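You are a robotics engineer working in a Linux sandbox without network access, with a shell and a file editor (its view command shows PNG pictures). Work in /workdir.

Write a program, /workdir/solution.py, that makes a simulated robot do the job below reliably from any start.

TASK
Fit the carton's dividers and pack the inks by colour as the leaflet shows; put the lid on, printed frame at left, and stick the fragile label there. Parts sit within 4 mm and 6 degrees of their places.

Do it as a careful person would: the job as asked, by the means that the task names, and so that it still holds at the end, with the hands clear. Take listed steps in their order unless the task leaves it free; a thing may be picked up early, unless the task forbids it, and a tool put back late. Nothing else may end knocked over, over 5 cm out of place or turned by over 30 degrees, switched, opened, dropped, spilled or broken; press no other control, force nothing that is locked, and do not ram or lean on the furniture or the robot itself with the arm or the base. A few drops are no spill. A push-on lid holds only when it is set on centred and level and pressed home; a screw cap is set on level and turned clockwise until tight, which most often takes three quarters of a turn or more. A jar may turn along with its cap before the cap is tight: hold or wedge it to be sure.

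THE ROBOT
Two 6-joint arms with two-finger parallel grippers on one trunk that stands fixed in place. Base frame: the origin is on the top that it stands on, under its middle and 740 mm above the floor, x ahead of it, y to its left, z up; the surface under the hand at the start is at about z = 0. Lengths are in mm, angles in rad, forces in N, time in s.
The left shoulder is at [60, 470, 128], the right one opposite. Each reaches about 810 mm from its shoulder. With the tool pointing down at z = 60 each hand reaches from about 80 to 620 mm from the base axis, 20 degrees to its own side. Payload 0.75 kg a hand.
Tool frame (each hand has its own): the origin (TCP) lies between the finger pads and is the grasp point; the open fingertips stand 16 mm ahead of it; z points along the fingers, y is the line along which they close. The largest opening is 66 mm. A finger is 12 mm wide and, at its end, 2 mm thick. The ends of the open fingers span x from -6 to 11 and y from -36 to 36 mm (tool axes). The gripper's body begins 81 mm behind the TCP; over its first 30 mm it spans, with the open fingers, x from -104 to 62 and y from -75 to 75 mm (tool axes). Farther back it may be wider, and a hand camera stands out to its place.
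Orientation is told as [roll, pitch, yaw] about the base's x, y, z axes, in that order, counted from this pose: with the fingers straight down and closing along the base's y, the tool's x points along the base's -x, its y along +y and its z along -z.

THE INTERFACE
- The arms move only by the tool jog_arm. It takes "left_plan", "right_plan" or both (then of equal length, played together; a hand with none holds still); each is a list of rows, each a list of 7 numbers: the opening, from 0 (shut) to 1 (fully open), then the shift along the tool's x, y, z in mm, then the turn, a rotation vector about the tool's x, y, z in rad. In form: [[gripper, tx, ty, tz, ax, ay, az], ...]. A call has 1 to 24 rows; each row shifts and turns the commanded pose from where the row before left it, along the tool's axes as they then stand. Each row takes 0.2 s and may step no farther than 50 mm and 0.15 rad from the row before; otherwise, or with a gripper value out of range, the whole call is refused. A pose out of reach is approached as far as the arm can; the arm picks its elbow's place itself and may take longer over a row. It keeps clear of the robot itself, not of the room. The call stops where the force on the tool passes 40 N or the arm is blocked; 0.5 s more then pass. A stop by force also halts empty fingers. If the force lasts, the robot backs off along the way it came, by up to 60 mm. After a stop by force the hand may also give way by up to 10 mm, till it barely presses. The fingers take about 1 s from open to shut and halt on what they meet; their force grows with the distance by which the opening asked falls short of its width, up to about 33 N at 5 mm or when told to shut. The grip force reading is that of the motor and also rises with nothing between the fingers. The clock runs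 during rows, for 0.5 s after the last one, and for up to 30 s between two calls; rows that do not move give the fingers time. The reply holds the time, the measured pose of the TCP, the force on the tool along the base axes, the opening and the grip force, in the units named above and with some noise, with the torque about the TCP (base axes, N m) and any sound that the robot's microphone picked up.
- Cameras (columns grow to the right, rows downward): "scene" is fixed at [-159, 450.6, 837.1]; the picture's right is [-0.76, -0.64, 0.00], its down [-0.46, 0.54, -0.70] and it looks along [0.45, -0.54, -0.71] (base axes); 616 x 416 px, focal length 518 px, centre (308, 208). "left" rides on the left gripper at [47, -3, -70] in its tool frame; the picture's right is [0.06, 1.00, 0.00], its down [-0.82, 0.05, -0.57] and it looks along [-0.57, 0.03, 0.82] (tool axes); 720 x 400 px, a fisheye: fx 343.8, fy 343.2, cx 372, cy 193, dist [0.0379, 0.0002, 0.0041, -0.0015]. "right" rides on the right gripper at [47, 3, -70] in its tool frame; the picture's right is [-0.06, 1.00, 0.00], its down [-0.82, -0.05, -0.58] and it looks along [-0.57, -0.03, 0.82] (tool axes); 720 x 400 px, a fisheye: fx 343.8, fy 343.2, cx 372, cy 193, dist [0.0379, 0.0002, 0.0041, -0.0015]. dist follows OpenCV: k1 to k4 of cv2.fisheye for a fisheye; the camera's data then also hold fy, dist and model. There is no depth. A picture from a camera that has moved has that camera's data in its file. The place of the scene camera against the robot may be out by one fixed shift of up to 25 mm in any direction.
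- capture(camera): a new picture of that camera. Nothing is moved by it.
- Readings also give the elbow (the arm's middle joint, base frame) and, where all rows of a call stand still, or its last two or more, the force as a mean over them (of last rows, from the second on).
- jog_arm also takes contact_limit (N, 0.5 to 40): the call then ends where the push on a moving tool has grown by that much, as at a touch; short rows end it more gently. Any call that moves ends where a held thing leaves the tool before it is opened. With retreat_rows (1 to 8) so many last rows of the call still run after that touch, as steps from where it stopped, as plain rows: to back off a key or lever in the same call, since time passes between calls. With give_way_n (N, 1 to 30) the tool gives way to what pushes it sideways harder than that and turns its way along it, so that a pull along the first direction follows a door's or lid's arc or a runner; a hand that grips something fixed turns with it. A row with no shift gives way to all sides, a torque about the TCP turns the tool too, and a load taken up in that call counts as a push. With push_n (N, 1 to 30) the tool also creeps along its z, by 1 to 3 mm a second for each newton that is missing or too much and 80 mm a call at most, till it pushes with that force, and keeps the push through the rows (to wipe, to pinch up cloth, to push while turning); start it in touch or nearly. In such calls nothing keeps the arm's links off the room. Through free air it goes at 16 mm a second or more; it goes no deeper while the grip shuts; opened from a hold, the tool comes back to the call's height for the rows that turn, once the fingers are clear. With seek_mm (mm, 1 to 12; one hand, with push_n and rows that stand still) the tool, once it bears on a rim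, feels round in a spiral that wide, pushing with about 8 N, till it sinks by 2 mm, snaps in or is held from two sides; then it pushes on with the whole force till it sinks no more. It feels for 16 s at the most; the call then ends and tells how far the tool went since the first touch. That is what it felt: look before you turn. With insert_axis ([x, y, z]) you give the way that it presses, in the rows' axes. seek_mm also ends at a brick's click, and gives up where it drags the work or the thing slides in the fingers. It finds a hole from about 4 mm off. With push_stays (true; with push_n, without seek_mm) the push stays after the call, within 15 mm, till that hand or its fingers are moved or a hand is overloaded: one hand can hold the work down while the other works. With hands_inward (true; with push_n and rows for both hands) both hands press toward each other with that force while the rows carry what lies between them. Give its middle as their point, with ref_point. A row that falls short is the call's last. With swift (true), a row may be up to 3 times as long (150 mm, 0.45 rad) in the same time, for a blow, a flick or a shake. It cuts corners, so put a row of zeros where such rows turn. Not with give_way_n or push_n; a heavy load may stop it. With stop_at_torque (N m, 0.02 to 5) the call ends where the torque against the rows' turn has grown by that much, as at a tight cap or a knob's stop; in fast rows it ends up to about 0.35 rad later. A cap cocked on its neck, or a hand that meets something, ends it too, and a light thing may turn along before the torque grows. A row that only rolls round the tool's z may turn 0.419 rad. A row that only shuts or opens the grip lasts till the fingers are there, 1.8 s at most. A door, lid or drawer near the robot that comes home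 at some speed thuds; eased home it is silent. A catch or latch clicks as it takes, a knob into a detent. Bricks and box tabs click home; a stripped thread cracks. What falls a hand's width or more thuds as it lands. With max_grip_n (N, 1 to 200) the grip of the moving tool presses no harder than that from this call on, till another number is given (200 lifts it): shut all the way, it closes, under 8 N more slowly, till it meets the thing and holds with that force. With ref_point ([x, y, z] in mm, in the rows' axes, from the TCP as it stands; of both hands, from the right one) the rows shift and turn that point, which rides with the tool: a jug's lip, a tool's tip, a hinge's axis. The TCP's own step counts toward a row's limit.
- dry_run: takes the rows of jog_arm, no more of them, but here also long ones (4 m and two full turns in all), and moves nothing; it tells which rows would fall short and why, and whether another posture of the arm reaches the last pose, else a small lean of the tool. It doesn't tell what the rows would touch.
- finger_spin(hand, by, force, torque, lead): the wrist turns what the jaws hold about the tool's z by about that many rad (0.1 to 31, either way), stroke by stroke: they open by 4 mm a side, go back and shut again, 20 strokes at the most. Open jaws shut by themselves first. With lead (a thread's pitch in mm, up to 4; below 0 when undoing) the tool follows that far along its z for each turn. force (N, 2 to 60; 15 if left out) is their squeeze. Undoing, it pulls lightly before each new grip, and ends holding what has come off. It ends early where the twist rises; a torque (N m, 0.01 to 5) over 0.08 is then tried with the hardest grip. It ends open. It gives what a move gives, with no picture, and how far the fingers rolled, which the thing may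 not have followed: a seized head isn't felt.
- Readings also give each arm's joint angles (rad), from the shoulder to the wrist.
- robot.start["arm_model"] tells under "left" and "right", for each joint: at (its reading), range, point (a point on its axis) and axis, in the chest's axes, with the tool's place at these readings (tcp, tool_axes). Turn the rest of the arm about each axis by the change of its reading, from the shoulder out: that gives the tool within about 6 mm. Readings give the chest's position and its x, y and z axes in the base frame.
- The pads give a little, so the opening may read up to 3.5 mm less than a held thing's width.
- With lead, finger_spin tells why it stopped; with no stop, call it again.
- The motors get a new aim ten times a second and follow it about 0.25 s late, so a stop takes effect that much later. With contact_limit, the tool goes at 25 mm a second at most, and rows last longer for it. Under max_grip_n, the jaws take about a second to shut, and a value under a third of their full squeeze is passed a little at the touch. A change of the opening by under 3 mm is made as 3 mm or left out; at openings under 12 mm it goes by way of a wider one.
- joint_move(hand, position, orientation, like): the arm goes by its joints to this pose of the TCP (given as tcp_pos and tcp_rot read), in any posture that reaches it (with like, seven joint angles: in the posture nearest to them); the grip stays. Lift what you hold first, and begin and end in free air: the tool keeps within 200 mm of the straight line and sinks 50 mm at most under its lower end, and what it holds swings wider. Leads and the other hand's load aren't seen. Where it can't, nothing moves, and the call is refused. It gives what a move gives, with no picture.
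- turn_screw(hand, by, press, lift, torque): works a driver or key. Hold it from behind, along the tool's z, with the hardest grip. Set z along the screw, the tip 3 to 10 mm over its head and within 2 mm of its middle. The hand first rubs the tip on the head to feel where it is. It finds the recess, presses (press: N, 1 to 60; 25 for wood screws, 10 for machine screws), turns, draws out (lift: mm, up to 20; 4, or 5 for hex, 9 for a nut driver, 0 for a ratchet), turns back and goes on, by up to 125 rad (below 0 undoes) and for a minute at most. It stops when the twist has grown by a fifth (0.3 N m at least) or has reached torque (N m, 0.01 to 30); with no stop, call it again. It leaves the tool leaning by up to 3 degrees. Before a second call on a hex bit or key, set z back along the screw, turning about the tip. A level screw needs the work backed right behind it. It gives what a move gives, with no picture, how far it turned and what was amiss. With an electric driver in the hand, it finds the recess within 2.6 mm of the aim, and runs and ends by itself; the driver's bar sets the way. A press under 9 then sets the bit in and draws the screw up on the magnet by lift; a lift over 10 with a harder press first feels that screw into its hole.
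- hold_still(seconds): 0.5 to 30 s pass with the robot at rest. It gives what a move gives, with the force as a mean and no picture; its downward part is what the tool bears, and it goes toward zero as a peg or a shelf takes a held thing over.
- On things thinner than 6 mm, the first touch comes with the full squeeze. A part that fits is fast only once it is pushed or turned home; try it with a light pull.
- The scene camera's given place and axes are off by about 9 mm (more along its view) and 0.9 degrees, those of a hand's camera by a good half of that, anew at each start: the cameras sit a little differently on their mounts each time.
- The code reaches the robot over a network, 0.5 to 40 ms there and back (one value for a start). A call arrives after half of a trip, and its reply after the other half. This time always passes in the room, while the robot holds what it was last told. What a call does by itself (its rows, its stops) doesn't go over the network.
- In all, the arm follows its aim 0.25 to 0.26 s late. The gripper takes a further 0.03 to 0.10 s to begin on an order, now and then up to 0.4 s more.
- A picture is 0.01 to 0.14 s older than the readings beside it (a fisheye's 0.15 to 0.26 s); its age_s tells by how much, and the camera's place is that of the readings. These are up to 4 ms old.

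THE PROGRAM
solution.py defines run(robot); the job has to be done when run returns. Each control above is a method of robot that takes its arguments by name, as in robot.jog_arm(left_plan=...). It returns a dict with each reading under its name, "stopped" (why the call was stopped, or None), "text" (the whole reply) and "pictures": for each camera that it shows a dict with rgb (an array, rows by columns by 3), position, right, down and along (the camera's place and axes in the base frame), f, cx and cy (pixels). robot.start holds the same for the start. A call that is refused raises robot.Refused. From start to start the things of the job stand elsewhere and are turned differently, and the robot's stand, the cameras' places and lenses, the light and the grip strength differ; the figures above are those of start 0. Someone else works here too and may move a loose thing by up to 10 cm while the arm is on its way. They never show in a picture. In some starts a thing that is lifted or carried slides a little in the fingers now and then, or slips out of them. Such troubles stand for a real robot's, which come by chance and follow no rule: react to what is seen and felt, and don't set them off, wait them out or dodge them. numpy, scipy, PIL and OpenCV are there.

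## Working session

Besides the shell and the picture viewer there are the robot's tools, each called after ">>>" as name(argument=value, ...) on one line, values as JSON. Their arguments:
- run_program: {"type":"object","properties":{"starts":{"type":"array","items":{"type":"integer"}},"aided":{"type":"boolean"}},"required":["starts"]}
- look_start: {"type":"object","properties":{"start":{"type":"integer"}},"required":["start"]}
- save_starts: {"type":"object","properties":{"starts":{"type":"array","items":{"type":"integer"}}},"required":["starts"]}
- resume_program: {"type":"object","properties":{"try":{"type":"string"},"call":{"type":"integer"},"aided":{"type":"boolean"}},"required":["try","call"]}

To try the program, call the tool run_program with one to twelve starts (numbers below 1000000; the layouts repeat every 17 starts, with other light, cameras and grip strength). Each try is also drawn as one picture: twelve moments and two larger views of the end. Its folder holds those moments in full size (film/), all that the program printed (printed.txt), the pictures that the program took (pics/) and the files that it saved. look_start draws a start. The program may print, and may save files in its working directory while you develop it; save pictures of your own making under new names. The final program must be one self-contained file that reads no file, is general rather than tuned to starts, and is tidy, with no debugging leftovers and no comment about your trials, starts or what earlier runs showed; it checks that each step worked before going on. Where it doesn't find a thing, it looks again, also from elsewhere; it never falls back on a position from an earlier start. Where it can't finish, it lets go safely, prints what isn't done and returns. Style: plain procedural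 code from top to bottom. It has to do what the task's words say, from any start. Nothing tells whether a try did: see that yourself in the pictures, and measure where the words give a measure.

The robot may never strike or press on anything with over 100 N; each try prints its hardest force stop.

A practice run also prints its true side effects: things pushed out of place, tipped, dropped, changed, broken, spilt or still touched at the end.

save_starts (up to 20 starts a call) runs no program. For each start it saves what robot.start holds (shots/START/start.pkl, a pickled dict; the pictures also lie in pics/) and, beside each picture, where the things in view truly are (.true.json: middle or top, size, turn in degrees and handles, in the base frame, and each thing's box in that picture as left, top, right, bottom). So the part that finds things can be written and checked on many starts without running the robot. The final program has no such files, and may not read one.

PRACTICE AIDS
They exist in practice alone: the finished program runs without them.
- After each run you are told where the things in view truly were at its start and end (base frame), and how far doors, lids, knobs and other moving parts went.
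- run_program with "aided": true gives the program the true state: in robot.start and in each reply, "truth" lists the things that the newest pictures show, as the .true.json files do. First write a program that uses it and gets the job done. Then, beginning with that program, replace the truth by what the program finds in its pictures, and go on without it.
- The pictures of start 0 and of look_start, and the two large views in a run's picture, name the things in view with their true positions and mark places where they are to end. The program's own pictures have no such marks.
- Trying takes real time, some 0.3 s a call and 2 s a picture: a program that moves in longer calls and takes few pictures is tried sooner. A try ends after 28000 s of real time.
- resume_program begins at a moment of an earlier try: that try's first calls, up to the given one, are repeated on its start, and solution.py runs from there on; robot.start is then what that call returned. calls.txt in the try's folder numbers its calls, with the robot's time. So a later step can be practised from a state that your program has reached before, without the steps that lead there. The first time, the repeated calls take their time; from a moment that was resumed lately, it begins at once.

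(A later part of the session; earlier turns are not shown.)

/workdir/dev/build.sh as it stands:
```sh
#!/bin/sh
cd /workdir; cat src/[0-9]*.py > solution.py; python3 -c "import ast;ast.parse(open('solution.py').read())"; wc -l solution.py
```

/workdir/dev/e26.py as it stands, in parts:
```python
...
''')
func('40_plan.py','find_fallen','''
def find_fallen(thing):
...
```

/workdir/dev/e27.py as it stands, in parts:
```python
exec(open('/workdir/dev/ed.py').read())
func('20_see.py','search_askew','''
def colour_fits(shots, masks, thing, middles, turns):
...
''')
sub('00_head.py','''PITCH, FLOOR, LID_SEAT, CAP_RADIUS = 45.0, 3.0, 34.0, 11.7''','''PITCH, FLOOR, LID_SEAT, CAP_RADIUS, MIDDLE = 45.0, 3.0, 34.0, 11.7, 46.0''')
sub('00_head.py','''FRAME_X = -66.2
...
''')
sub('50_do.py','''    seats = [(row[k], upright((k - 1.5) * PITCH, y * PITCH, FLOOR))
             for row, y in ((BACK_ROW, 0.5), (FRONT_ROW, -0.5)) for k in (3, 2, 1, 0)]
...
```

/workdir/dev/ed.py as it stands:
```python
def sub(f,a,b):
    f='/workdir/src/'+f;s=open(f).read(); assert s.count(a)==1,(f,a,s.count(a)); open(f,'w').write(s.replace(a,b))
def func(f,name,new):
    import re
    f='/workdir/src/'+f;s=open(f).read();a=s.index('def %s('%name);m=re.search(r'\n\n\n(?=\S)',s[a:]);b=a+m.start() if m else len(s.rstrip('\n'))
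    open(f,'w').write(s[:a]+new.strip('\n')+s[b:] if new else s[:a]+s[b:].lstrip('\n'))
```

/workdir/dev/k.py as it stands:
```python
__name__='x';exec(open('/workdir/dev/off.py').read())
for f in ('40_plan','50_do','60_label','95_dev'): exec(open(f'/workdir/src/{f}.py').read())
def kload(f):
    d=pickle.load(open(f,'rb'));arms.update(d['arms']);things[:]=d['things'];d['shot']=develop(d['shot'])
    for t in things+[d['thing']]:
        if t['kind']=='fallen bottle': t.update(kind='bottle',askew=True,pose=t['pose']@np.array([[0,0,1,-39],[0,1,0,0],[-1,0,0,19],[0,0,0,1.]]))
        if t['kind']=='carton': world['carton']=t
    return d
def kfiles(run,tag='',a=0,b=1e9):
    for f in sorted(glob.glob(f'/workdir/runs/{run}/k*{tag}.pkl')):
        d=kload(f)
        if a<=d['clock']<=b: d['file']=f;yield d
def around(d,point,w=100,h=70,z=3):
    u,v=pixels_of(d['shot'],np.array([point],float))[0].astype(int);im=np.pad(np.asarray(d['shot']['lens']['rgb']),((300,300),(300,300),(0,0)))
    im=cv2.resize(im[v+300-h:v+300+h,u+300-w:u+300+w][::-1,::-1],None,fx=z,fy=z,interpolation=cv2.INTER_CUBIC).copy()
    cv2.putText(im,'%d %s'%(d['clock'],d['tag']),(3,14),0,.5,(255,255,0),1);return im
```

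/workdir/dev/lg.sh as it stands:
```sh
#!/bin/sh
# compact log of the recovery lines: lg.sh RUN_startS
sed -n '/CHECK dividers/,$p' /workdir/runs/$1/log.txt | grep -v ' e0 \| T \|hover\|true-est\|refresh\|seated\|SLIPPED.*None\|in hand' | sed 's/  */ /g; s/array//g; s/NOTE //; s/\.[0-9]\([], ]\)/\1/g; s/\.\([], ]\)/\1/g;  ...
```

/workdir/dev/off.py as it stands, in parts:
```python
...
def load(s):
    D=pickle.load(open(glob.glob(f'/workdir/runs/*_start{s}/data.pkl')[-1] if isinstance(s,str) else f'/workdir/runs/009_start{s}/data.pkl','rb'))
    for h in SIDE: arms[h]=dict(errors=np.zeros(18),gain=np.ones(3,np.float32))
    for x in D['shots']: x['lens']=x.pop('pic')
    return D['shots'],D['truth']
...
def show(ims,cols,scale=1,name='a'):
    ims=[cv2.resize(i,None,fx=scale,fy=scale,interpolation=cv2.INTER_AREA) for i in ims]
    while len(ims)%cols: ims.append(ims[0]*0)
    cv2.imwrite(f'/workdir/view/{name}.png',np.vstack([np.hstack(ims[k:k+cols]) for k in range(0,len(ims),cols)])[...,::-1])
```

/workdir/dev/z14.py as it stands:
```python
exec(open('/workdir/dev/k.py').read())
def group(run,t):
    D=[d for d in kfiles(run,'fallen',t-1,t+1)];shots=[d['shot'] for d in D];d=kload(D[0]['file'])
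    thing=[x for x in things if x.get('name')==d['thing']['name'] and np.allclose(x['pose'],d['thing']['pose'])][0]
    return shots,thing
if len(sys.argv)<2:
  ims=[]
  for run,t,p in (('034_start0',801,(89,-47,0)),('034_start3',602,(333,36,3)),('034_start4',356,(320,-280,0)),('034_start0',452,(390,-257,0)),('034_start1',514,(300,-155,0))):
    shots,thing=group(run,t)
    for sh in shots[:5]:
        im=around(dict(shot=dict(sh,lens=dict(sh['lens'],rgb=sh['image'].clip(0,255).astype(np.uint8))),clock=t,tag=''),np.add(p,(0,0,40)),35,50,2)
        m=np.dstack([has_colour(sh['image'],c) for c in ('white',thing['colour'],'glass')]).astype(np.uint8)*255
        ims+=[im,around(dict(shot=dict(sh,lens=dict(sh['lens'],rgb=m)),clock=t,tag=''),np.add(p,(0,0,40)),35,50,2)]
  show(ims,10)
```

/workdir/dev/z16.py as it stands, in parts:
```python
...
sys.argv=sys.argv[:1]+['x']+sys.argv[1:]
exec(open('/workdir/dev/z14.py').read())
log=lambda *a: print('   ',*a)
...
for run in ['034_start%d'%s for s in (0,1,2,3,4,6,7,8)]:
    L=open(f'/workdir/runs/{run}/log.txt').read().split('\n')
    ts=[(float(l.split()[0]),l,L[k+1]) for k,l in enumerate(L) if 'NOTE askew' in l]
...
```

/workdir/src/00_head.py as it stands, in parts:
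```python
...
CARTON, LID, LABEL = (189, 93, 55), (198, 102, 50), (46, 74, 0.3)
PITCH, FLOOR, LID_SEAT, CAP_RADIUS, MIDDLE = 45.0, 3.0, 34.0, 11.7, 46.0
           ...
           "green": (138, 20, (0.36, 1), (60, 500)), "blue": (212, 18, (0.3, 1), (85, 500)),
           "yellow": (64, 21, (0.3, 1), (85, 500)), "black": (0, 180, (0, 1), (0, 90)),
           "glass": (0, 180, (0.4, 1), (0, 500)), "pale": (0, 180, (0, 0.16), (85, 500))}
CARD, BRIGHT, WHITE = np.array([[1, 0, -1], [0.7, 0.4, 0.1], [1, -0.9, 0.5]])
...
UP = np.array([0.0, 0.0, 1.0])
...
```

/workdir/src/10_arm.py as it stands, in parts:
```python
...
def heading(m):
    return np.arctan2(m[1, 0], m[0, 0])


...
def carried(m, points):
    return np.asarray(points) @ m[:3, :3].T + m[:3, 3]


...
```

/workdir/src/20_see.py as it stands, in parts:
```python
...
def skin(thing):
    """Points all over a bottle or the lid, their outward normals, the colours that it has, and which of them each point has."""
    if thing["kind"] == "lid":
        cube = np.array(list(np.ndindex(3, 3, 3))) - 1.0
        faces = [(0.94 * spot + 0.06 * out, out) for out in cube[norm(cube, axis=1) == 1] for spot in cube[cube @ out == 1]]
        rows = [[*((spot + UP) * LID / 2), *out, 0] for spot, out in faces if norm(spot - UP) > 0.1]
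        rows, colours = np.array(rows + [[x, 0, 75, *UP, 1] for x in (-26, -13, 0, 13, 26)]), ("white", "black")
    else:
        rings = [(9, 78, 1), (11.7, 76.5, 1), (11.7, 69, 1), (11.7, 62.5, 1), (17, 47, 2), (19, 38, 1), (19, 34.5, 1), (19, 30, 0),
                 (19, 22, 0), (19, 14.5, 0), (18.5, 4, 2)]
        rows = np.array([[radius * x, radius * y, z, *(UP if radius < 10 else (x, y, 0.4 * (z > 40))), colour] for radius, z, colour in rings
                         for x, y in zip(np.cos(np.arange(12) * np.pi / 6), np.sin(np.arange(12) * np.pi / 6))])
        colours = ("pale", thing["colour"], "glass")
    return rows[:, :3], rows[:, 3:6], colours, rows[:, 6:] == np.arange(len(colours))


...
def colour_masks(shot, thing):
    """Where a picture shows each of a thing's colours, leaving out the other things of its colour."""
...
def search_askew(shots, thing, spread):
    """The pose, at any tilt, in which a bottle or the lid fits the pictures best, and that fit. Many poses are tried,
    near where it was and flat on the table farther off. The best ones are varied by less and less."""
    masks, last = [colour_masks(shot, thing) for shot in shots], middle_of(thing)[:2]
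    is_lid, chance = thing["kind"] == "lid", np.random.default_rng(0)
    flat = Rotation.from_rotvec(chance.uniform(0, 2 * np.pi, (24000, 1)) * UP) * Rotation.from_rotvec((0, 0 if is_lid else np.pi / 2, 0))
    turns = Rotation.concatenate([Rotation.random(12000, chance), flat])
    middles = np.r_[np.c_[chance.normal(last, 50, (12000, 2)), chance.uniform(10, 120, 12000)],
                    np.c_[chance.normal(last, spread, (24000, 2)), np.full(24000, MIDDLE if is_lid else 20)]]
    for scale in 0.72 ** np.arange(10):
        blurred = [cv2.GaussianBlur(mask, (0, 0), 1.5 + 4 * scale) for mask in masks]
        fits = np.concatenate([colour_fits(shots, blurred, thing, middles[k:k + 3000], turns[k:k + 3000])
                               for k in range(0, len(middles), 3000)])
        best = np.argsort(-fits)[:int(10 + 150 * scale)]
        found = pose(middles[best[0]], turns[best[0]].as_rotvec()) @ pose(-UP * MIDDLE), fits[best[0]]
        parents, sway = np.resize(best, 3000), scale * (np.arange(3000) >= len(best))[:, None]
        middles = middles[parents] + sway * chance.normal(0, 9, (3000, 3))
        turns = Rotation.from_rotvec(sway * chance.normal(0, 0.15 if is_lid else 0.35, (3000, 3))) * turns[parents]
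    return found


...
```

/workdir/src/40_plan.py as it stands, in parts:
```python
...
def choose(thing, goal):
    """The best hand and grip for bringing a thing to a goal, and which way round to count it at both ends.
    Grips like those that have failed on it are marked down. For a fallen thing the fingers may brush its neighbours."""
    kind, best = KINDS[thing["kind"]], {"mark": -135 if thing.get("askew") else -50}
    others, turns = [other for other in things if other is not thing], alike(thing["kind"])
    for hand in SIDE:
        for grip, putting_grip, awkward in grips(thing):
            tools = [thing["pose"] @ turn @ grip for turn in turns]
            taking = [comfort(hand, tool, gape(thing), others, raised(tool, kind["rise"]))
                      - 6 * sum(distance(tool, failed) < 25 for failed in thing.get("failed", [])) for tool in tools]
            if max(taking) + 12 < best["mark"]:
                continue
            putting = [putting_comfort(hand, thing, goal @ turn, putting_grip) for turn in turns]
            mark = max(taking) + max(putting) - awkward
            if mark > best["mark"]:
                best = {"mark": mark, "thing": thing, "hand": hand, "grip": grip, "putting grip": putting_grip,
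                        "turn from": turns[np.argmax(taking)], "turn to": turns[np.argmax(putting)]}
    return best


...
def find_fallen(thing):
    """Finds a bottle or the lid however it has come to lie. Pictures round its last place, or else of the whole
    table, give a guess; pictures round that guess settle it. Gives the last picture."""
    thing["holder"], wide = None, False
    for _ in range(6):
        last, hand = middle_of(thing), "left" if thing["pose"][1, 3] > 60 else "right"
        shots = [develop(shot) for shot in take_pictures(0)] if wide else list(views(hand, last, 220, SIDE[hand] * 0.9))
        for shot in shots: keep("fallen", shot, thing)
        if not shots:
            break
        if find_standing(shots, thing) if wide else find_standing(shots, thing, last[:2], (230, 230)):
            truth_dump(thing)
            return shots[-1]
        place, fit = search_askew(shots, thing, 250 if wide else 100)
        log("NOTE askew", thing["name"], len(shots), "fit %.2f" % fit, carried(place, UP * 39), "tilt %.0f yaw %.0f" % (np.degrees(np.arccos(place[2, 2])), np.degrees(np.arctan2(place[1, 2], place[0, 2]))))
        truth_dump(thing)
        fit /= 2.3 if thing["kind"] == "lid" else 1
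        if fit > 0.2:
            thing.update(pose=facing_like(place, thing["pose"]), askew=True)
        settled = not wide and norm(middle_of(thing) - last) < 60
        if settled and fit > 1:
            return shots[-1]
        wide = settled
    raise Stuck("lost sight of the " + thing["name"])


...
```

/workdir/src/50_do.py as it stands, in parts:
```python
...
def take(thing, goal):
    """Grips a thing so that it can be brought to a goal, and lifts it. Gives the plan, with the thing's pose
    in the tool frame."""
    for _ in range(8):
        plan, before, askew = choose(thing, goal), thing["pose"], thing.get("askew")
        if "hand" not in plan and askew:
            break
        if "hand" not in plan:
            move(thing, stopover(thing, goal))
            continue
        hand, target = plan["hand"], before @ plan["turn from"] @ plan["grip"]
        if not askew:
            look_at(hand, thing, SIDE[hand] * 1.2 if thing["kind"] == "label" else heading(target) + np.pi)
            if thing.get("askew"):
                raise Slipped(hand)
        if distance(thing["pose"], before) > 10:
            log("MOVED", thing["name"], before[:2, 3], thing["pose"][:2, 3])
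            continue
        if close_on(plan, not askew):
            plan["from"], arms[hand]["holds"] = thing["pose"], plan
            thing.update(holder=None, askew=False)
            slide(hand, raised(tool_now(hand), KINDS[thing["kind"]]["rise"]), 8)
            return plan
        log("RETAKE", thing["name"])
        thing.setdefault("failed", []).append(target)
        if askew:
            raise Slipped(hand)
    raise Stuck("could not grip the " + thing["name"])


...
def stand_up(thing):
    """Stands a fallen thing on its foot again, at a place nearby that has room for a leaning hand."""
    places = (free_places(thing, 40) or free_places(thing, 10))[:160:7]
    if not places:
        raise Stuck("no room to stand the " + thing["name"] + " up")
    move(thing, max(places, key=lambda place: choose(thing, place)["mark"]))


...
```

View /workdir/view/a.png

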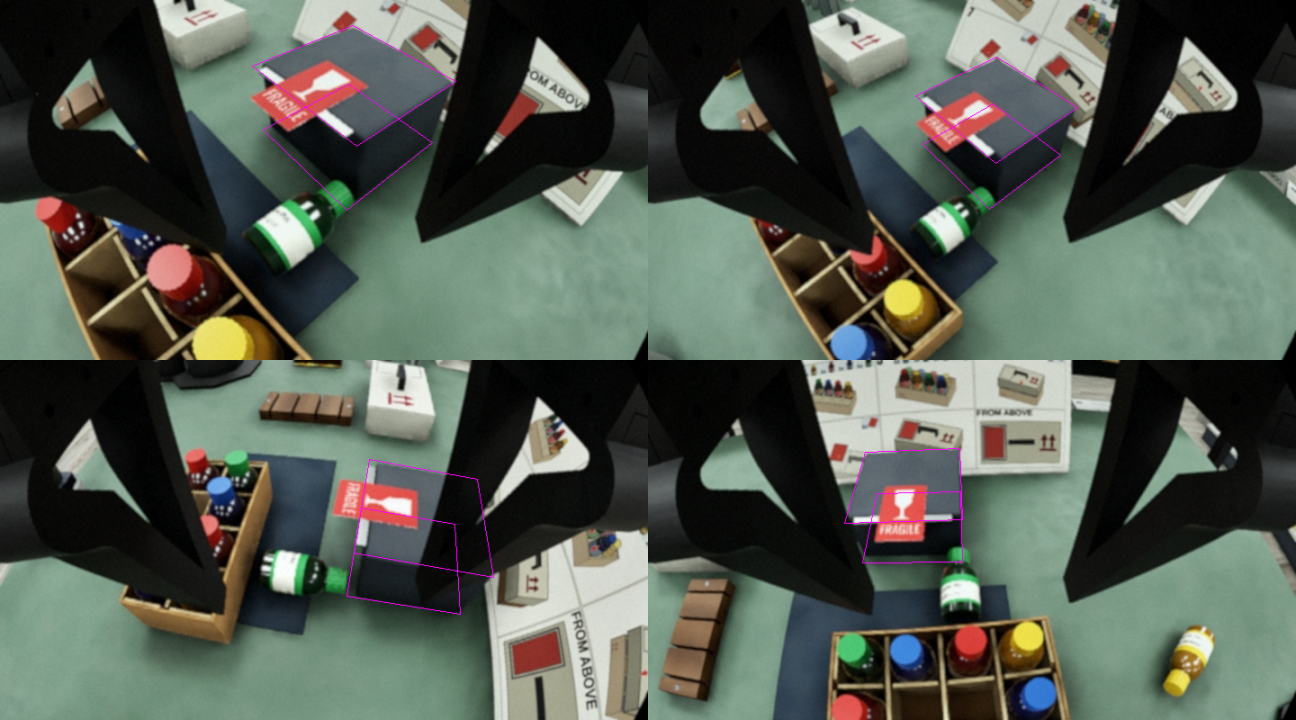

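```bash
cd /workdir && grep -h " take .*mark -" runs/02[4-9]*/log.txt runs/03*/log.txt | sed 's/  */ /g' | cut -c1-90 | head -30; for s in 0 1; do echo "=== $s"; sh dev/lg.sh 035_start$s 150 | sed -n '/CHECK bottles/,$p' | head -22; done
```

```text
 192 take short divider left mark -7 lean 0.6 1.8 [-0.6 1.5 -0.9]
 239 take short divider left mark -7 lean 0.6 2.2 [-0.9 0.4 -0.5]
 233 take short divider right mark -5 lean 0.6 2.1 [ 0.5 -0.3 -0.6]
 711 take label left mark -3 lean 1.2 0.2 [ 0.6 -0.1 -0. ]
 705 take label left mark -6 lean 1.2 0.2 [0.2 0.4 0.7]
 202 take short divider left mark -7 lean 0.6 2.0 [-0.1 -0.1 1. ]
 206 take short divider right mark -5 lean 0.6 2.1 [0.7 0.2 0.6]
 254 take short divider right mark -1 lean 0.3 1.8 [-0.3 0.4 -0.9]
 208 take short divider right mark -9 lean 0.6 2.0 [-0.2 -0.5 0.4]
 199 take short divider right mark -9 lean 0.6 1.9 [0.1 0.5 0.3]
 234 take short divider right mark -5 lean 0.6 1.9 [0. 2.2 0.5]
 281 take short divider right mark -1 lean 0.3 1.9 [-0.4 -1.5 -2.5]
 207 take short divider right mark -8 lean 0.6 1.8 [-0.2 -0.1 0.4]
 212 take short divider left mark -0 lean 0.3 1.9 [ 0.7 -0.1 0.1]
 786 take label left mark -4 lean 1.2 0.6 [-1. 0.8 -0.8]
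 259 take short divider right mark -5 lean 0.6 1.9 [ 0.7 -0.3 -0.2]
 307 take short divider right mark -1 lean 0.3 1.9 [-2.1 -2.7 -0.1]
 774 take label left mark -0 lean 1.4 0.8 [ 0.5 -0.6 0.5]
 213 take short divider right mark -8 lean 0.6 1.8 [-0.4 1.1 0.3]
 205 take short divider right mark -8 lean 0.6 1.9 [0.6 1.2 0.8]
 202 take short divider right mark -8 lean 0.6 1.9 [0.5 0.5 0.4]
 830 take green ink left mark -101 lean 0.8 31.9 [ 0.6 3.9 -0.5]
 1092 take lid right mark -93 lean 0.0 0.0 [-1.3 0.7 -3.6]
 242 take short divider right mark -9 lean 0.6 1.8 [ 0.4 0.9 -0.2]
 1073 take green ink left mark -112 lean 1.3 21.9 [ 0.5 -2. -3.5]
 892 take red ink left mark -104 lean 1.3 21.6 [-0.1 1.8 -4.3]
 1098 take label left mark -5 lean 1.2 0.7 [-0.2 0.5 -0. ]
 210 take short divider left mark -0 lean 0.3 1.8 [0.1 0.3 1.1]
 1718 take lid right mark -4 lean 0.8 0.0 [ 0.4 0.3 -0.5]
 1755 take lid right mark -11 lean 0.8 0.0 [-0.2 0.4 0. ]
=== 0
 958 CHECK bottles
 977 take lid left m13 lean 0 10 [1 -0 1]
 978 DROP lid 13 19 [-29 100 96] SLIP
 1003 standing lid 0 5 [399 81 0]
 1003 askew lid 5 fit 2.70 [464 49 56] tilt 22 yaw 78 TRUE [[409 100 66] -124 24]
 1017 standing lid 0 5 [414 114 0]
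 1017 askew lid 5 fit 3.14 [413 105 60] tilt 22 yaw -21 TRUE [[409 100 66] -124 24]
 1041 standing lid 0 5 [413 102 0]
 1041 askew lid 5 fit 3.59 [476 57 37] tilt 1 yaw 44 TRUE [[409 100 66] -124 24]
 1059 standing lid 0 5 [414 115 0]
 1059 askew lid 5 fit 3.08 [414 106 60] tilt 21 yaw -20 TRUE [[409 100 66] -124 24]
 1083 standing lid 0 5 [414 103 0]
 1083 askew lid 5 fit 3.60 [476 57 38] tilt 1 yaw 42 TRUE [[409 100 66] -124 24]
 1101 standing lid 0 5 [414 112 0]
 1101 askew lid 5 fit 3.06 [412 105 60] tilt 22 yaw -20 TRUE [[409 100 66] -124 24]
 1101 STUCK lost sight of the lid

=== 1
 768 CHECK bottles
 790 take lid left m21 lean 0 10 [-0 -0 -0]
 791 DROP lid 30 38 [-52 57 94] SLIP
 820 standing lid 0 5 [328 120 0]
 820 askew lid 5 fit 2.88 [354 65 101] tilt 2 yaw 60 TRUE [[344 50 118] -48 5]
 836 standing lid 0 5 [344 43 3]
 836 askew lid 5 fit 3.07 [396 80 85] tilt 76 yaw 94 TRUE [[344 50 118] -48 5]
 836 STUCK could not grip the lid
```

```bash
cd /workdir && cp src/20_see.py /tmp/20_see_old.py && cat > /tmp/e1.py <<'EOF'
exec(open('/workdir/dev/ed.py').read())
sub('00_head.py','''"pale": (0, 180, (0, 0.16), (85, 500))}''','''"pale": (0, 180, (0, 0.16), (85, 500)),
           "tinted": (0, 180, (0.13, 1), (0, 500))}''')
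sub('20_see.py','''        rows, colours = np.array(rows + [[x, 0, 75, *UP, 1] for x in (-26, -13, 0, 13, 26)]), ("white", "black")
''','''        rows += [[*((spot + UP) * LID / 2 + 10 * out), *(-spot[2] * out), 2] for spot, out in faces if spot[2] and not out[2]]
        rows, colours = np.array(rows + [[x, 0, 75, *UP, 1] for x in (-26, -13, 0, 13, 26)]), ("white", "black", "tinted")
''')
EOF
python3 /tmp/e1.py; cat > dev/z17.py <<'EOF'
import sys
sys.argv=sys.argv[:1]+['x']+sys.argv[1:]
exec(open('/workdir/dev/z14.py').read())
log=lambda *a: None
import re
for run,n in (('035_start0',3),('035_start1',2),('035_start9',4),('034_start7',2),('034_start8',1),('035_start3',2),('035_start6',2),('035_start7',2),('035_start13',2)):
    L=open(f'/workdir/runs/{run}/log.txt').read().split('\n')
    ts=[(float(l.split()[0]),l,L[k+1]) for k,l in enumerate(L) if 'NOTE askew lid' in l or 'NOTE standing lid' in l and 'TRUE' in L[k+2]+L[k+1] and 'askew' not in L[k+1]][:n]
    for t,l,tr in ts:
        shots,thing=group(run,t)
        wide=len(shots)>6
        P,f=search_askew(shots,thing,250 if wide else 100)
        print(run,t,len(shots),'fit %.2f'%f,carried(P,UP*37.5).round(),'yaw %.0f tilt %.0f'%(np.degrees(heading(P)),np.degrees(np.arccos(P[2,2]))),re.sub(' +',' ',tr[6:])[:70],flush=True)
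EOF
timeout 560 python3 dev/z17.py
```

```text
035_start0 1003.0 5 fit 1.25 [435.  60.  56.] yaw 147 tilt 21  TRUE [(array([409.6, 100.6, 66.5]), -124, 24)]
035_start0 1017.0 5 fit 2.29 [413. 105.  60.] yaw 53 tilt 20  TRUE [(array([409.6, 100.6, 66.5]), -124, 24)]
035_start0 1041.0 5 fit 2.18 [449.  62.  42.] yaw 145 tilt 7  TRUE [(array([409.6, 100.6, 66.5]), -124, 24)]
035_start1 820.0 5 fit 1.73 [347.  56. 111.] yaw 132 tilt 3  TRUE [(array([344.3, 50.6, 118.5]), -48, 5)]
035_start1 836.0 5 fit 2.82 [346.  44. 109.] yaw 132 tilt 6  TRUE [(array([344.3, 50.6, 118.5]), -48, 5)]
035_start9 1441.0 5 fit 1.69 [331. -11.  80.] yaw -125 tilt 26  TRUE [(array([274. , -20.8, 74.5]), -89, 0)]
035_start9 1457.0 5 fit 1.35 [399.  14.  87.] yaw -180 tilt 81  TRUE [(array([274. , -20.8, 74.5]), -89, 0)]
035_start9 1471.0 5 fit 1.09 [411. -39.  61.] yaw 167 tilt 18  TRUE [(array([274. , -20.8, 74.5]), -89, 0)]
035_start9 1555.0 20 fit 0.84 [418. -76.  56.] yaw 176 tilt 1  TRUE [(array([274. , -20.8, 74.5]), -89, 0)]
034_start7 994.0 5 fit 0.60 [348.   6. 105.] yaw -139 tilt 120  TRUE [(array([476.4, 383.8, 38.5]), 32, 0)]
034_start7 1028.0 5 fit 0.54 [339.  -5. 122.] yaw 174 tilt 108  TRUE [(array([476.4, 382.8, 38.5]), 32, 0)]
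034_start8 904.0 5 fit 2.59 [472. 302.  37.] yaw 87 tilt 3  TRUE [(array([472.9, 302.6, 38.5]), -93, 0)]
035_start3 1176.0 5 fit 1.41 [537. 244.  40.] yaw -99 tilt 7  print 8.0
035_start6 998.0 5 fit 2.48 [458. 269.  36.] yaw -86 tilt 1  print 10.0
035_start7 1033.0 5 fit 1.13 [478. 219.  78.] yaw -90 tilt 34  print 4.0
035_start13 1396.0 5 fit 1.97 [166. 201.  38.] yaw 46 tilt 2  print 10.0
```

```bash
cd /workdir && cat > /tmp/e1.py <<'EOF'
exec(open('/workdir/dev/ed.py').read())
sub('20_see.py','''np.full(24000, MIDDLE if is_lid else 20)]]''','''chance.uniform(*(MIDDLE, 130) if is_lid else (19, 22), 24000)]]''')
EOF
python3 /tmp/e1.py; cat > /tmp/t3.py <<'EOF'
import sys;sys.argv=['x','y']
exec(open('/workdir/dev/z14.py').read())
ims=[]
for run,t in (('035_start9',1441),('035_start0',1041),('035_start7',1033)):
    shots,thing=group(run,t)
    for sh in shots[:2]:
        ims+=[sh['image'].clip(0,255).astype(np.uint8)[::-1,::-1],(colour_masks(sh,thing)*255).astype(np.uint8)[::-1,::-1]]
show(ims,4,0.5)
EOF
python3 /tmp/t3.py; timeout 560 python3 dev/z17.py | cut -c1-130
```

```text
035_start0 1003.0 5 fit 1.25 [435.  61.  56.] yaw -33 tilt 20  TRUE [(array([409.6, 100.6, 66.5]), -124, 24)]
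035_start0 1017.0 5 fit 2.29 [414. 105.  59.] yaw 53 tilt 20  TRUE [(array([409.6, 100.6, 66.5]), -124, 24)]
035_start0 1041.0 5 fit 2.62 [414.  97.  60.] yaw 55 tilt 20  TRUE [(array([409.6, 100.6, 66.5]), -124, 24)]
035_start1 820.0 5 fit 1.77 [347.  54. 113.] yaw -48 tilt 4  TRUE [(array([344.3, 50.6, 118.5]), -48, 5)]
035_start1 836.0 5 fit 2.81 [346.  44. 109.] yaw 132 tilt 6  TRUE [(array([344.3, 50.6, 118.5]), -48, 5)]
035_start9 1441.0 5 fit 1.69 [331. -12.  80.] yaw -125 tilt 26  TRUE [(array([274. , -20.8, 74.5]), -89, 0)]
035_start9 1457.0 5 fit 1.35 [399.  14.  87.] yaw -180 tilt 81  TRUE [(array([274. , -20.8, 74.5]), -89, 0)]
035_start9 1471.0 5 fit 1.20 [327.  23.  77.] yaw -122 tilt 28  TRUE [(array([274. , -20.8, 74.5]), -89, 0)]
035_start9 1555.0 20 fit 2.04 [274. -21.  74.] yaw -90 tilt 0  TRUE [(array([274. , -20.8, 74.5]), -89, 0)]
034_start7 994.0 5 fit 0.59 [359.  29. 103.] yaw -135 tilt 121  TRUE [(array([476.4, 383.8, 38.5]), 32, 0)]
034_start7 1028.0 5 fit 0.52 [339.  -3. 120.] yaw 176 tilt 104  TRUE [(array([476.4, 382.8, 38.5]), 32, 0)]
034_start8 904.0 5 fit 2.59 [472. 302.  37.] yaw -93 tilt 3  TRUE [(array([472.9, 302.6, 38.5]), -93, 0)]
035_start3 1176.0 5 fit 1.32 [539.  43.  83.] yaw -91 tilt 62  print 8.0
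035_start6 998.0 5 fit 2.48 [458. 269.  36.] yaw 94 tilt 2  print 10.0
035_start7 1033.0 5 fit 1.17 [482. 210.  74.] yaw 90 tilt 33  print 4.0
035_start13 1396.0 5 fit 1.97 [167. 201.  38.] yaw -134 tilt 2  print 10.0
```

View /workdir/view/a.png

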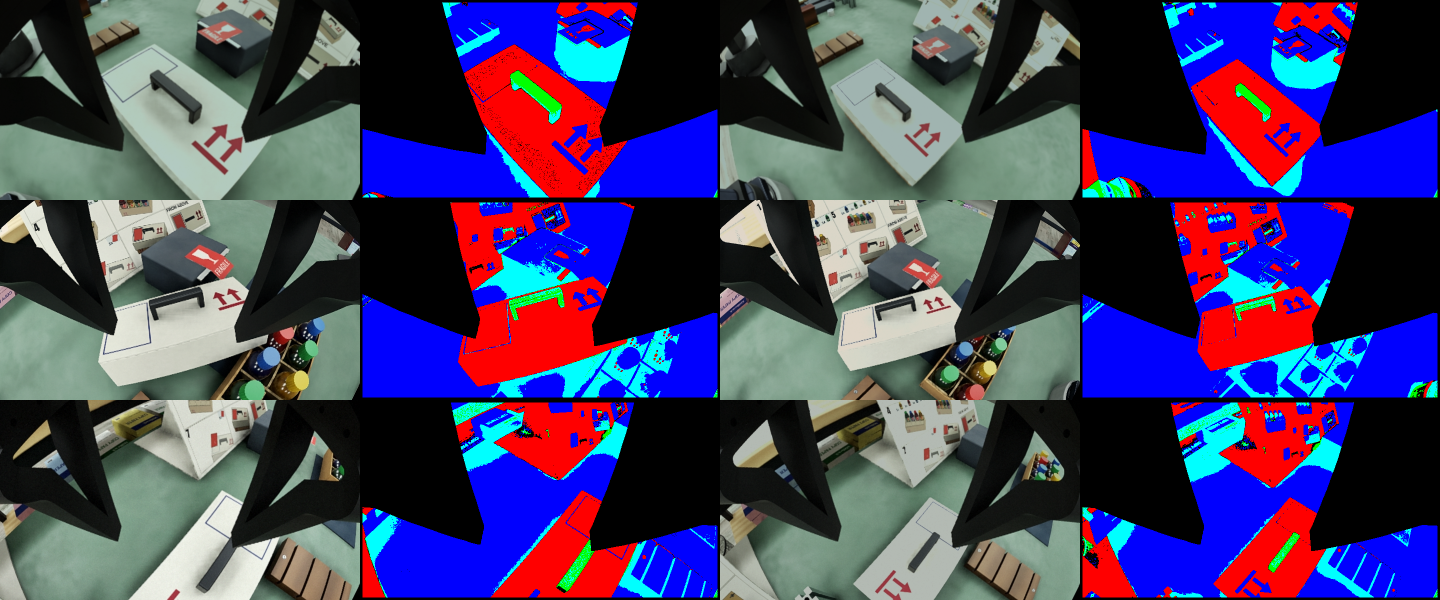

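```bash
cd /workdir && cat > /tmp/e1.py <<'EOF'
exec(open('/workdir/dev/ed.py').read())
sub('00_head.py','''"black": (0, 180, (0, 1), (0, 90))''','''"black": (0, 180, (0, 0.16), (0, 110))''')
EOF
python3 /tmp/e1.py; timeout 560 python3 dev/z17.py | cut -c1-130
```

```text
035_start0 1003.0 5 fit 1.20 [412. 101.  64.] yaw 54 tilt 20  TRUE [(array([409.6, 100.6, 66.5]), -124, 24)]
035_start0 1017.0 5 fit 2.31 [413. 105.  60.] yaw 53 tilt 20  TRUE [(array([409.6, 100.6, 66.5]), -124, 24)]
035_start0 1041.0 5 fit 2.52 [413.  99.  60.] yaw 55 tilt 19  TRUE [(array([409.6, 100.6, 66.5]), -124, 24)]
035_start1 820.0 5 fit 1.78 [346.  54. 113.] yaw -48 tilt 3  TRUE [(array([344.3, 50.6, 118.5]), -48, 5)]
035_start1 836.0 5 fit 2.97 [347.  44. 109.] yaw -48 tilt 8  TRUE [(array([344.3, 50.6, 118.5]), -48, 5)]
035_start9 1441.0 5 fit 2.23 [276. -20.  71.] yaw 90 tilt 2  TRUE [(array([274. , -20.8, 74.5]), -89, 0)]
035_start9 1457.0 5 fit 1.43 [276. -19.  71.] yaw -88 tilt 2  TRUE [(array([274. , -20.8, 74.5]), -89, 0)]
035_start9 1471.0 5 fit 1.10 [523.  21. 114.] yaw 7 tilt 127  TRUE [(array([274. , -20.8, 74.5]), -89, 0)]
035_start9 1555.0 20 fit 2.24 [274. -21.  74.] yaw -90 tilt 0  TRUE [(array([274. , -20.8, 74.5]), -89, 0)]
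034_start7 994.0 5 fit 0.37 [156. 143. 121.] yaw -138 tilt 33  TRUE [(array([476.4, 383.8, 38.5]), 32, 0)]
034_start7 1028.0 5 fit 0.36 [120. 169. 104.] yaw 43 tilt 34  TRUE [(array([476.4, 382.8, 38.5]), 32, 0)]
034_start8 904.0 5 fit 2.69 [473. 302.  36.] yaw -92 tilt 1  TRUE [(array([472.9, 302.6, 38.5]), -93, 0)]
035_start3 1176.0 5 fit 1.64 [540. 243.  37.] yaw 82 tilt 2  print 8.0
035_start6 998.0 5 fit 2.83 [459. 269.  36.] yaw 94 tilt 1  print 10.0
035_start7 1033.0 5 fit 1.20 [399. 375.  38.] yaw -86 tilt 3  print 4.0
035_start13 1396.0 5 fit 1.97 [166. 201.  38.] yaw 46 tilt 2  print 10.0
```

```bash
cd /workdir && cat > /tmp/e1.py <<'EOF'
exec(open('/workdir/dev/ed.py').read())
sub('40_plan.py','''fit /= 2.3 if''','''fit /= 1.6 if''')
sub('40_plan.py','''{"mark": -135 if''','''{"mark": -116 if''')
sub('50_do.py','''        if thing.get("askew"):
            stand_up(thing)
        try:
            hand = choose''','''        if thing.get("askew"):
            stand_up(thing)
            find_fallen(thing)
        try:
            hand = choose''')
EOF
python3 /tmp/e1.py; sh dev/build.sh
for f in runs/0{17,18,24,31,32,36}_*/log.txt; do grep -H "left the tool\|held thin\|SLIPPED" $f | grep SLIPPED | sed 's/runs.//; s/.log.txt//; s/  */ /g; s/array//g' | cut -c1-110; done; ls -d runs/0{17,18,24,31,32,36}_* | wc -l; grep -h "MOVED" runs/0{24,31,32,36}_*/log.txt | awk '{print $3,$4}' | sed 's/\[.*//' | sort | uniq -c
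```

```text
1654 solution.py
018_start30: 527 SLIPPED green ink
024_start19: 525 SLIPPED blue ink [ 494.3 -415. 102.5] [ 502.9 -443.4 0. ]
024_start28: 518 SLIPPED green ink [ 497.9 -246.4 100.3] [ 504.5 -262.5 0. ]
024_start32: 525 SLIPPED blue ink [ 438.9 -171.1 97.8] [ 440.6 -170.8 0. ]
031_start35: 407 SLIPPED blue ink (([ 186.7, -100.8, 101.2]), ([ 179.4, -108.1, 0. ]))
031_start37: 382 SLIPPED red ink (([ 277.6, -516.3, 101.5]), ([ 272.4, -519.7, 0. ]))
031_start39: 480 SLIPPED green ink (([ 169.7, -289.3, 94.4]), ([ 173.9, -288.2, 0. ]))
031_start50: 263 SLIPPED long divider (([241.4, 39.9, 106.7]), ([322.6, 236.1, 6. ]))
032_start41: 669 SLIPPED lid (([255.9, -9.6, 101. ]), ([476.6, 379.8, 0. ]))
032_start44: 540 SLIPPED green ink (([ 508.2, -223.4, 95.6]), ([ 516.3, -226.9, 0. ]))
032_start45: 400 SLIPPED red ink (([291.2, 16.4, 103.4]), ([ 480.8, -178.3, 0. ]))
036_start78: 445 SLIPPED green ink (([ 264.6, -158.6, 84.6]), ([ 261.8, -158.3, 0. ]))
036_start79: 464 SLIPPED green ink (([ 249.6, -232. , 94.7]), ([ 248.6, -231.3, 0. ]))
60
      1 green ink
      9 lid 
      1 long divider
      1 red ink
      1 short divider
```

```bash
cd /workdir && sed 's/  */ /g; s/array//g' runs/031_start50/log.txt | awk '$1>120 && $1<300' | grep -v " T \|refresh\|hover" | cut -c1-140 | head -50
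```

```text
 124 take carton left mark 23 lean 0.0 2.2 [0.3 1.2 3. ]
 136 e0 [-0.7 0.2 -0.1]
 139 lower end [ 0.4 -0.9] height -0.9
 145 done true-est [0. 0. 0.] yaw -0 tilt 0 | carton [-1.2 0.4 0.5]
 157 take long divider left mark 17 lean 0.3 2.2 [ 0.3 -0.9 -0.3]
 166 before true-est [ 0. -1.5 0.9] yaw -0 tilt 12 | carton [-1.2 0.4 0.5]
 166 in hand 0.71 [ 1.4 0.4 0.9 -0. -0.2 0.2]
 166 over true-est [-0.3 -0.4 -0.2] yaw -0 tilt 12 | carton [-1.2 0.4 0.5]
 170 e0 [ 0.4 0.2 -0.1]
 178 lower end [1.1 1.6] height 31.5
 178 BLOCKED long divider
 178 blocked true-est [ 0.2 4.6 -4.2] yaw -0 tilt 17 | carton [-1.2 2.4 -0.5]
 182 before true-est [ 0.4 5.1 -6.5] yaw -0 tilt 7 | carton [-1.1 0.7 0.5]
 182 in hand 0.35 [ -8.4 -1.2 -12.3 0.3 10.1 -0.2]
 182 over true-est [ 0.4 5.1 -6.5] yaw -0 tilt 7 | carton [-1.1 0.7 0.5]
 186 e0 [-0. -0.6 -0.2]
 193 lower end [2.4 3.2] height 32.0
 194 BLOCKED long divider
 194 blocked true-est [ 0.7 5.7 -5.4] yaw 0 tilt 18 | carton [-1.1 0.7 0.5]
 197 before true-est [-0.1 4.3 -5.6] yaw -0 tilt 8 | carton [-1.1 1.4 0.5]
 197 in hand 0.26 [ -7.5 -1.4 -15.2 0.2 8.5 -0.3]
 197 over true-est [-0.1 4.3 -5.6] yaw -0 tilt 8 | carton [-1.1 1.4 0.5]
 201 e0 [-1.2 0.8 0.8]
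 209 lower end [3.7 1.8] height 31.0
 210 BLOCKED long divider
 210 blocked true-est [ 0.4 5.9 -4.6] yaw -0 tilt 17 | carton [-1.1 1.4 0.5]
 213 before true-est [-0. 4.8 -5.8] yaw -0 tilt 7 | carton [-1.2 1.3 0.5]
 213 in hand 0.28 [ -0.6 -0.6 -18.6 0.1 8. -0.1]
 213 over true-est [-0. 4.8 -5.8] yaw -0 tilt 7 | carton [-1.2 1.3 0.5]
 217 e0 [-0.3 -0.7 -0.5]
 225 lower end [3.2 2.2] height 22.0
 226 BLOCKED long divider
 226 blocked true-est [-0.2 7.2 5.1] yaw 0 tilt 18 | carton [-1.2 0.3 -0.5]
 230 before true-est [0.7 8.4 3.1] yaw -0 tilt 8 | carton [-1.3 0.2 0.5]
 230 in hand 0.26 [-7.7 -1.3 -9.1 0.2 3.2 -0.2]
 230 over true-est [0.7 8.4 3.1] yaw -0 tilt 8 | carton [-1.3 0.2 0.5]
 233 e0 [-0.1 -0.3 0.5]
 242 lower end [ 2.6 -0.4] height 21.3
 243 BLOCKED long divider
 243 blocked true-est [0.2 7.3 5.2] yaw -0 tilt 17 | carton [-1.3 0.2 0.5]
 246 before true-est [0.8 8.4 2.9] yaw -0 tilt 7 | carton [-1.3 0.4 0.5]
 246 in hand 0.28 [ -6.3 -1. -10.2 0.2 3.3 -0.3]
 246 over true-est [0.8 8.4 2.9] yaw -0 tilt 7 | carton [-1.3 0.4 0.5]
 250 e0 [ 0.6 -0.3 0.5]
 259 lower end [1.2 1.8] height 21.5
 259 BLOCKED long divider
 259 blocked true-est [0.5 8. 4.6] yaw -0 tilt 17 | carton [-1.3 0.4 0.5]
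 263 STOP left stopped in row 5 (left hand): the held thing left the tool; the commanded pose is now the measured one
 263 SLIPPED long divider (([241.4, 39.9, 106.7]), ([322.6, 236.1, 6. ]))
 275 MOVED long divider [241.1 43.6] [284.5 42.1]
```

```bash
cd /workdir && cat > dev/y16.py <<'EOF'
import glob,re,numpy as np
R=[];D=[]
for f in sorted(glob.glob('runs/03[125]_*/log.txt')):
    s=open(f).read()
    if 'CHECK bottles' not in s: continue
    T=[]
    for l in s.split('CHECK bottles')[1].split('\n')[1:]:
        m=re.match(r'\s*\d+ T (.*?) \[(.*?)\] (\S+) (\S+)',l)
        if not m: break
        T.append((m[1],np.array(eval('['+m[2]+']')),float(m[3]),float(m[4])))
    C=[t for t in T if t[0]=='shallow carton']
    if not C: continue
    c=C[0];a=np.radians(c[2]);M=np.array([[np.cos(a),np.sin(a)],[-np.sin(a),np.cos(a)]])
    for t in T:
        p=M@(t[1]-c[1])[:2]
        if 'ink' in t[0]:
            n=np.array([(np.round(p[0]/45-.5)+.5)*45,22.5*np.sign(p[1])]);R.append([abs(n[0]),*((p-n)*np.sign(n)),t[3]])
        if 'short' in t[0]: D.append([p[0]-45*np.round(p[0]/45),p[1],(t[2]-c[2])%180-90,t[3]])
        if 'long' in t[0]: D.append([p[0],p[1],(t[2]-c[2]+90)%180-90,t[3]])
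R=np.array(R);D=np.array(D);np.set_printoptions(precision=1,suppress=True,linewidth=200)
for x in(22.5,67.5):
    r=R[R[:,0]==x];d=np.hypot(r[:,1],r[:,2]);print(x,len(r),'mean',r[:,1:].mean(0),'sd',r[:,1:].std(0),'worst',np.sort(d)[-8:],r[np.argsort(d)[-4:],1:3].tolist())
print(len(D),D.std(0),abs(D).max(0))
EOF
python3 dev/y16.py | sed -E 's/([0-9]\.[0-9])[0-9]+/\1/g'; python3 - <<'EOF'
import json,glob
f=sorted(glob.glob('/workdir/shots/0/pics/*scene*.true.json'))
print(f); 
J=json.load(open(f[0])); 
for t in (J if isinstance(J,list) else J.get('things',J))[:3]: print(t)
EOF
```

```text
22.5 28 mean [ 0.6 -0.   0. ] sd [1.7 1.3 0. ] worst [2.7 2.7 2.9 2.9 3.5 3.8 3.9 4. ] [[3.5, 0.5], [3.5, -1.5], [3.6, 1.4], [3.2, -2.3]]
67.5 28 mean [ 0.5 -0.4  0. ] sd [1.5 1.5 0. ] worst [2.8 2.9 2.9 2.9 2.9 3.  3.1 4.3] [[1.5, -2.5], [2.2, -1.9], [-0.1, -3.1], [2.5, -3.4]]
28 [0.7 0.6 1.3 0.6] [2. 1. 4. 2.]
['/workdir/shots/0/pics/000_scene.true.json']
{'name': 'shallow carton', 'centre': [272.0, -87.0, 31.0], 'size': [189.0, 93.0, 55.0], 'yaw': -169.0, 'tilt': 0, 'foot_top_z': [3.0, 58.0], 'box': [264, 210, 367, 290]}
{'name': 'long divider', 'centre': [372.0, 235.0, 29.0], 'size': [181.0, 3.0, 46.0], 'yaw': -90.0, 'tilt': 0, 'foot_top_z': [6.0, 52.0], 'box': [115, 285, 200, 363]}
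{'name': 'short divider', 'centre': [334.0, 235.0, 29.0], 'size': [85.0, 3.0, 46.0], 'yaw': -90.0, 'tilt': 0, 'foot_top_z': [6.0, 52.0], 'box': [151, 311, 194, 356]}
```

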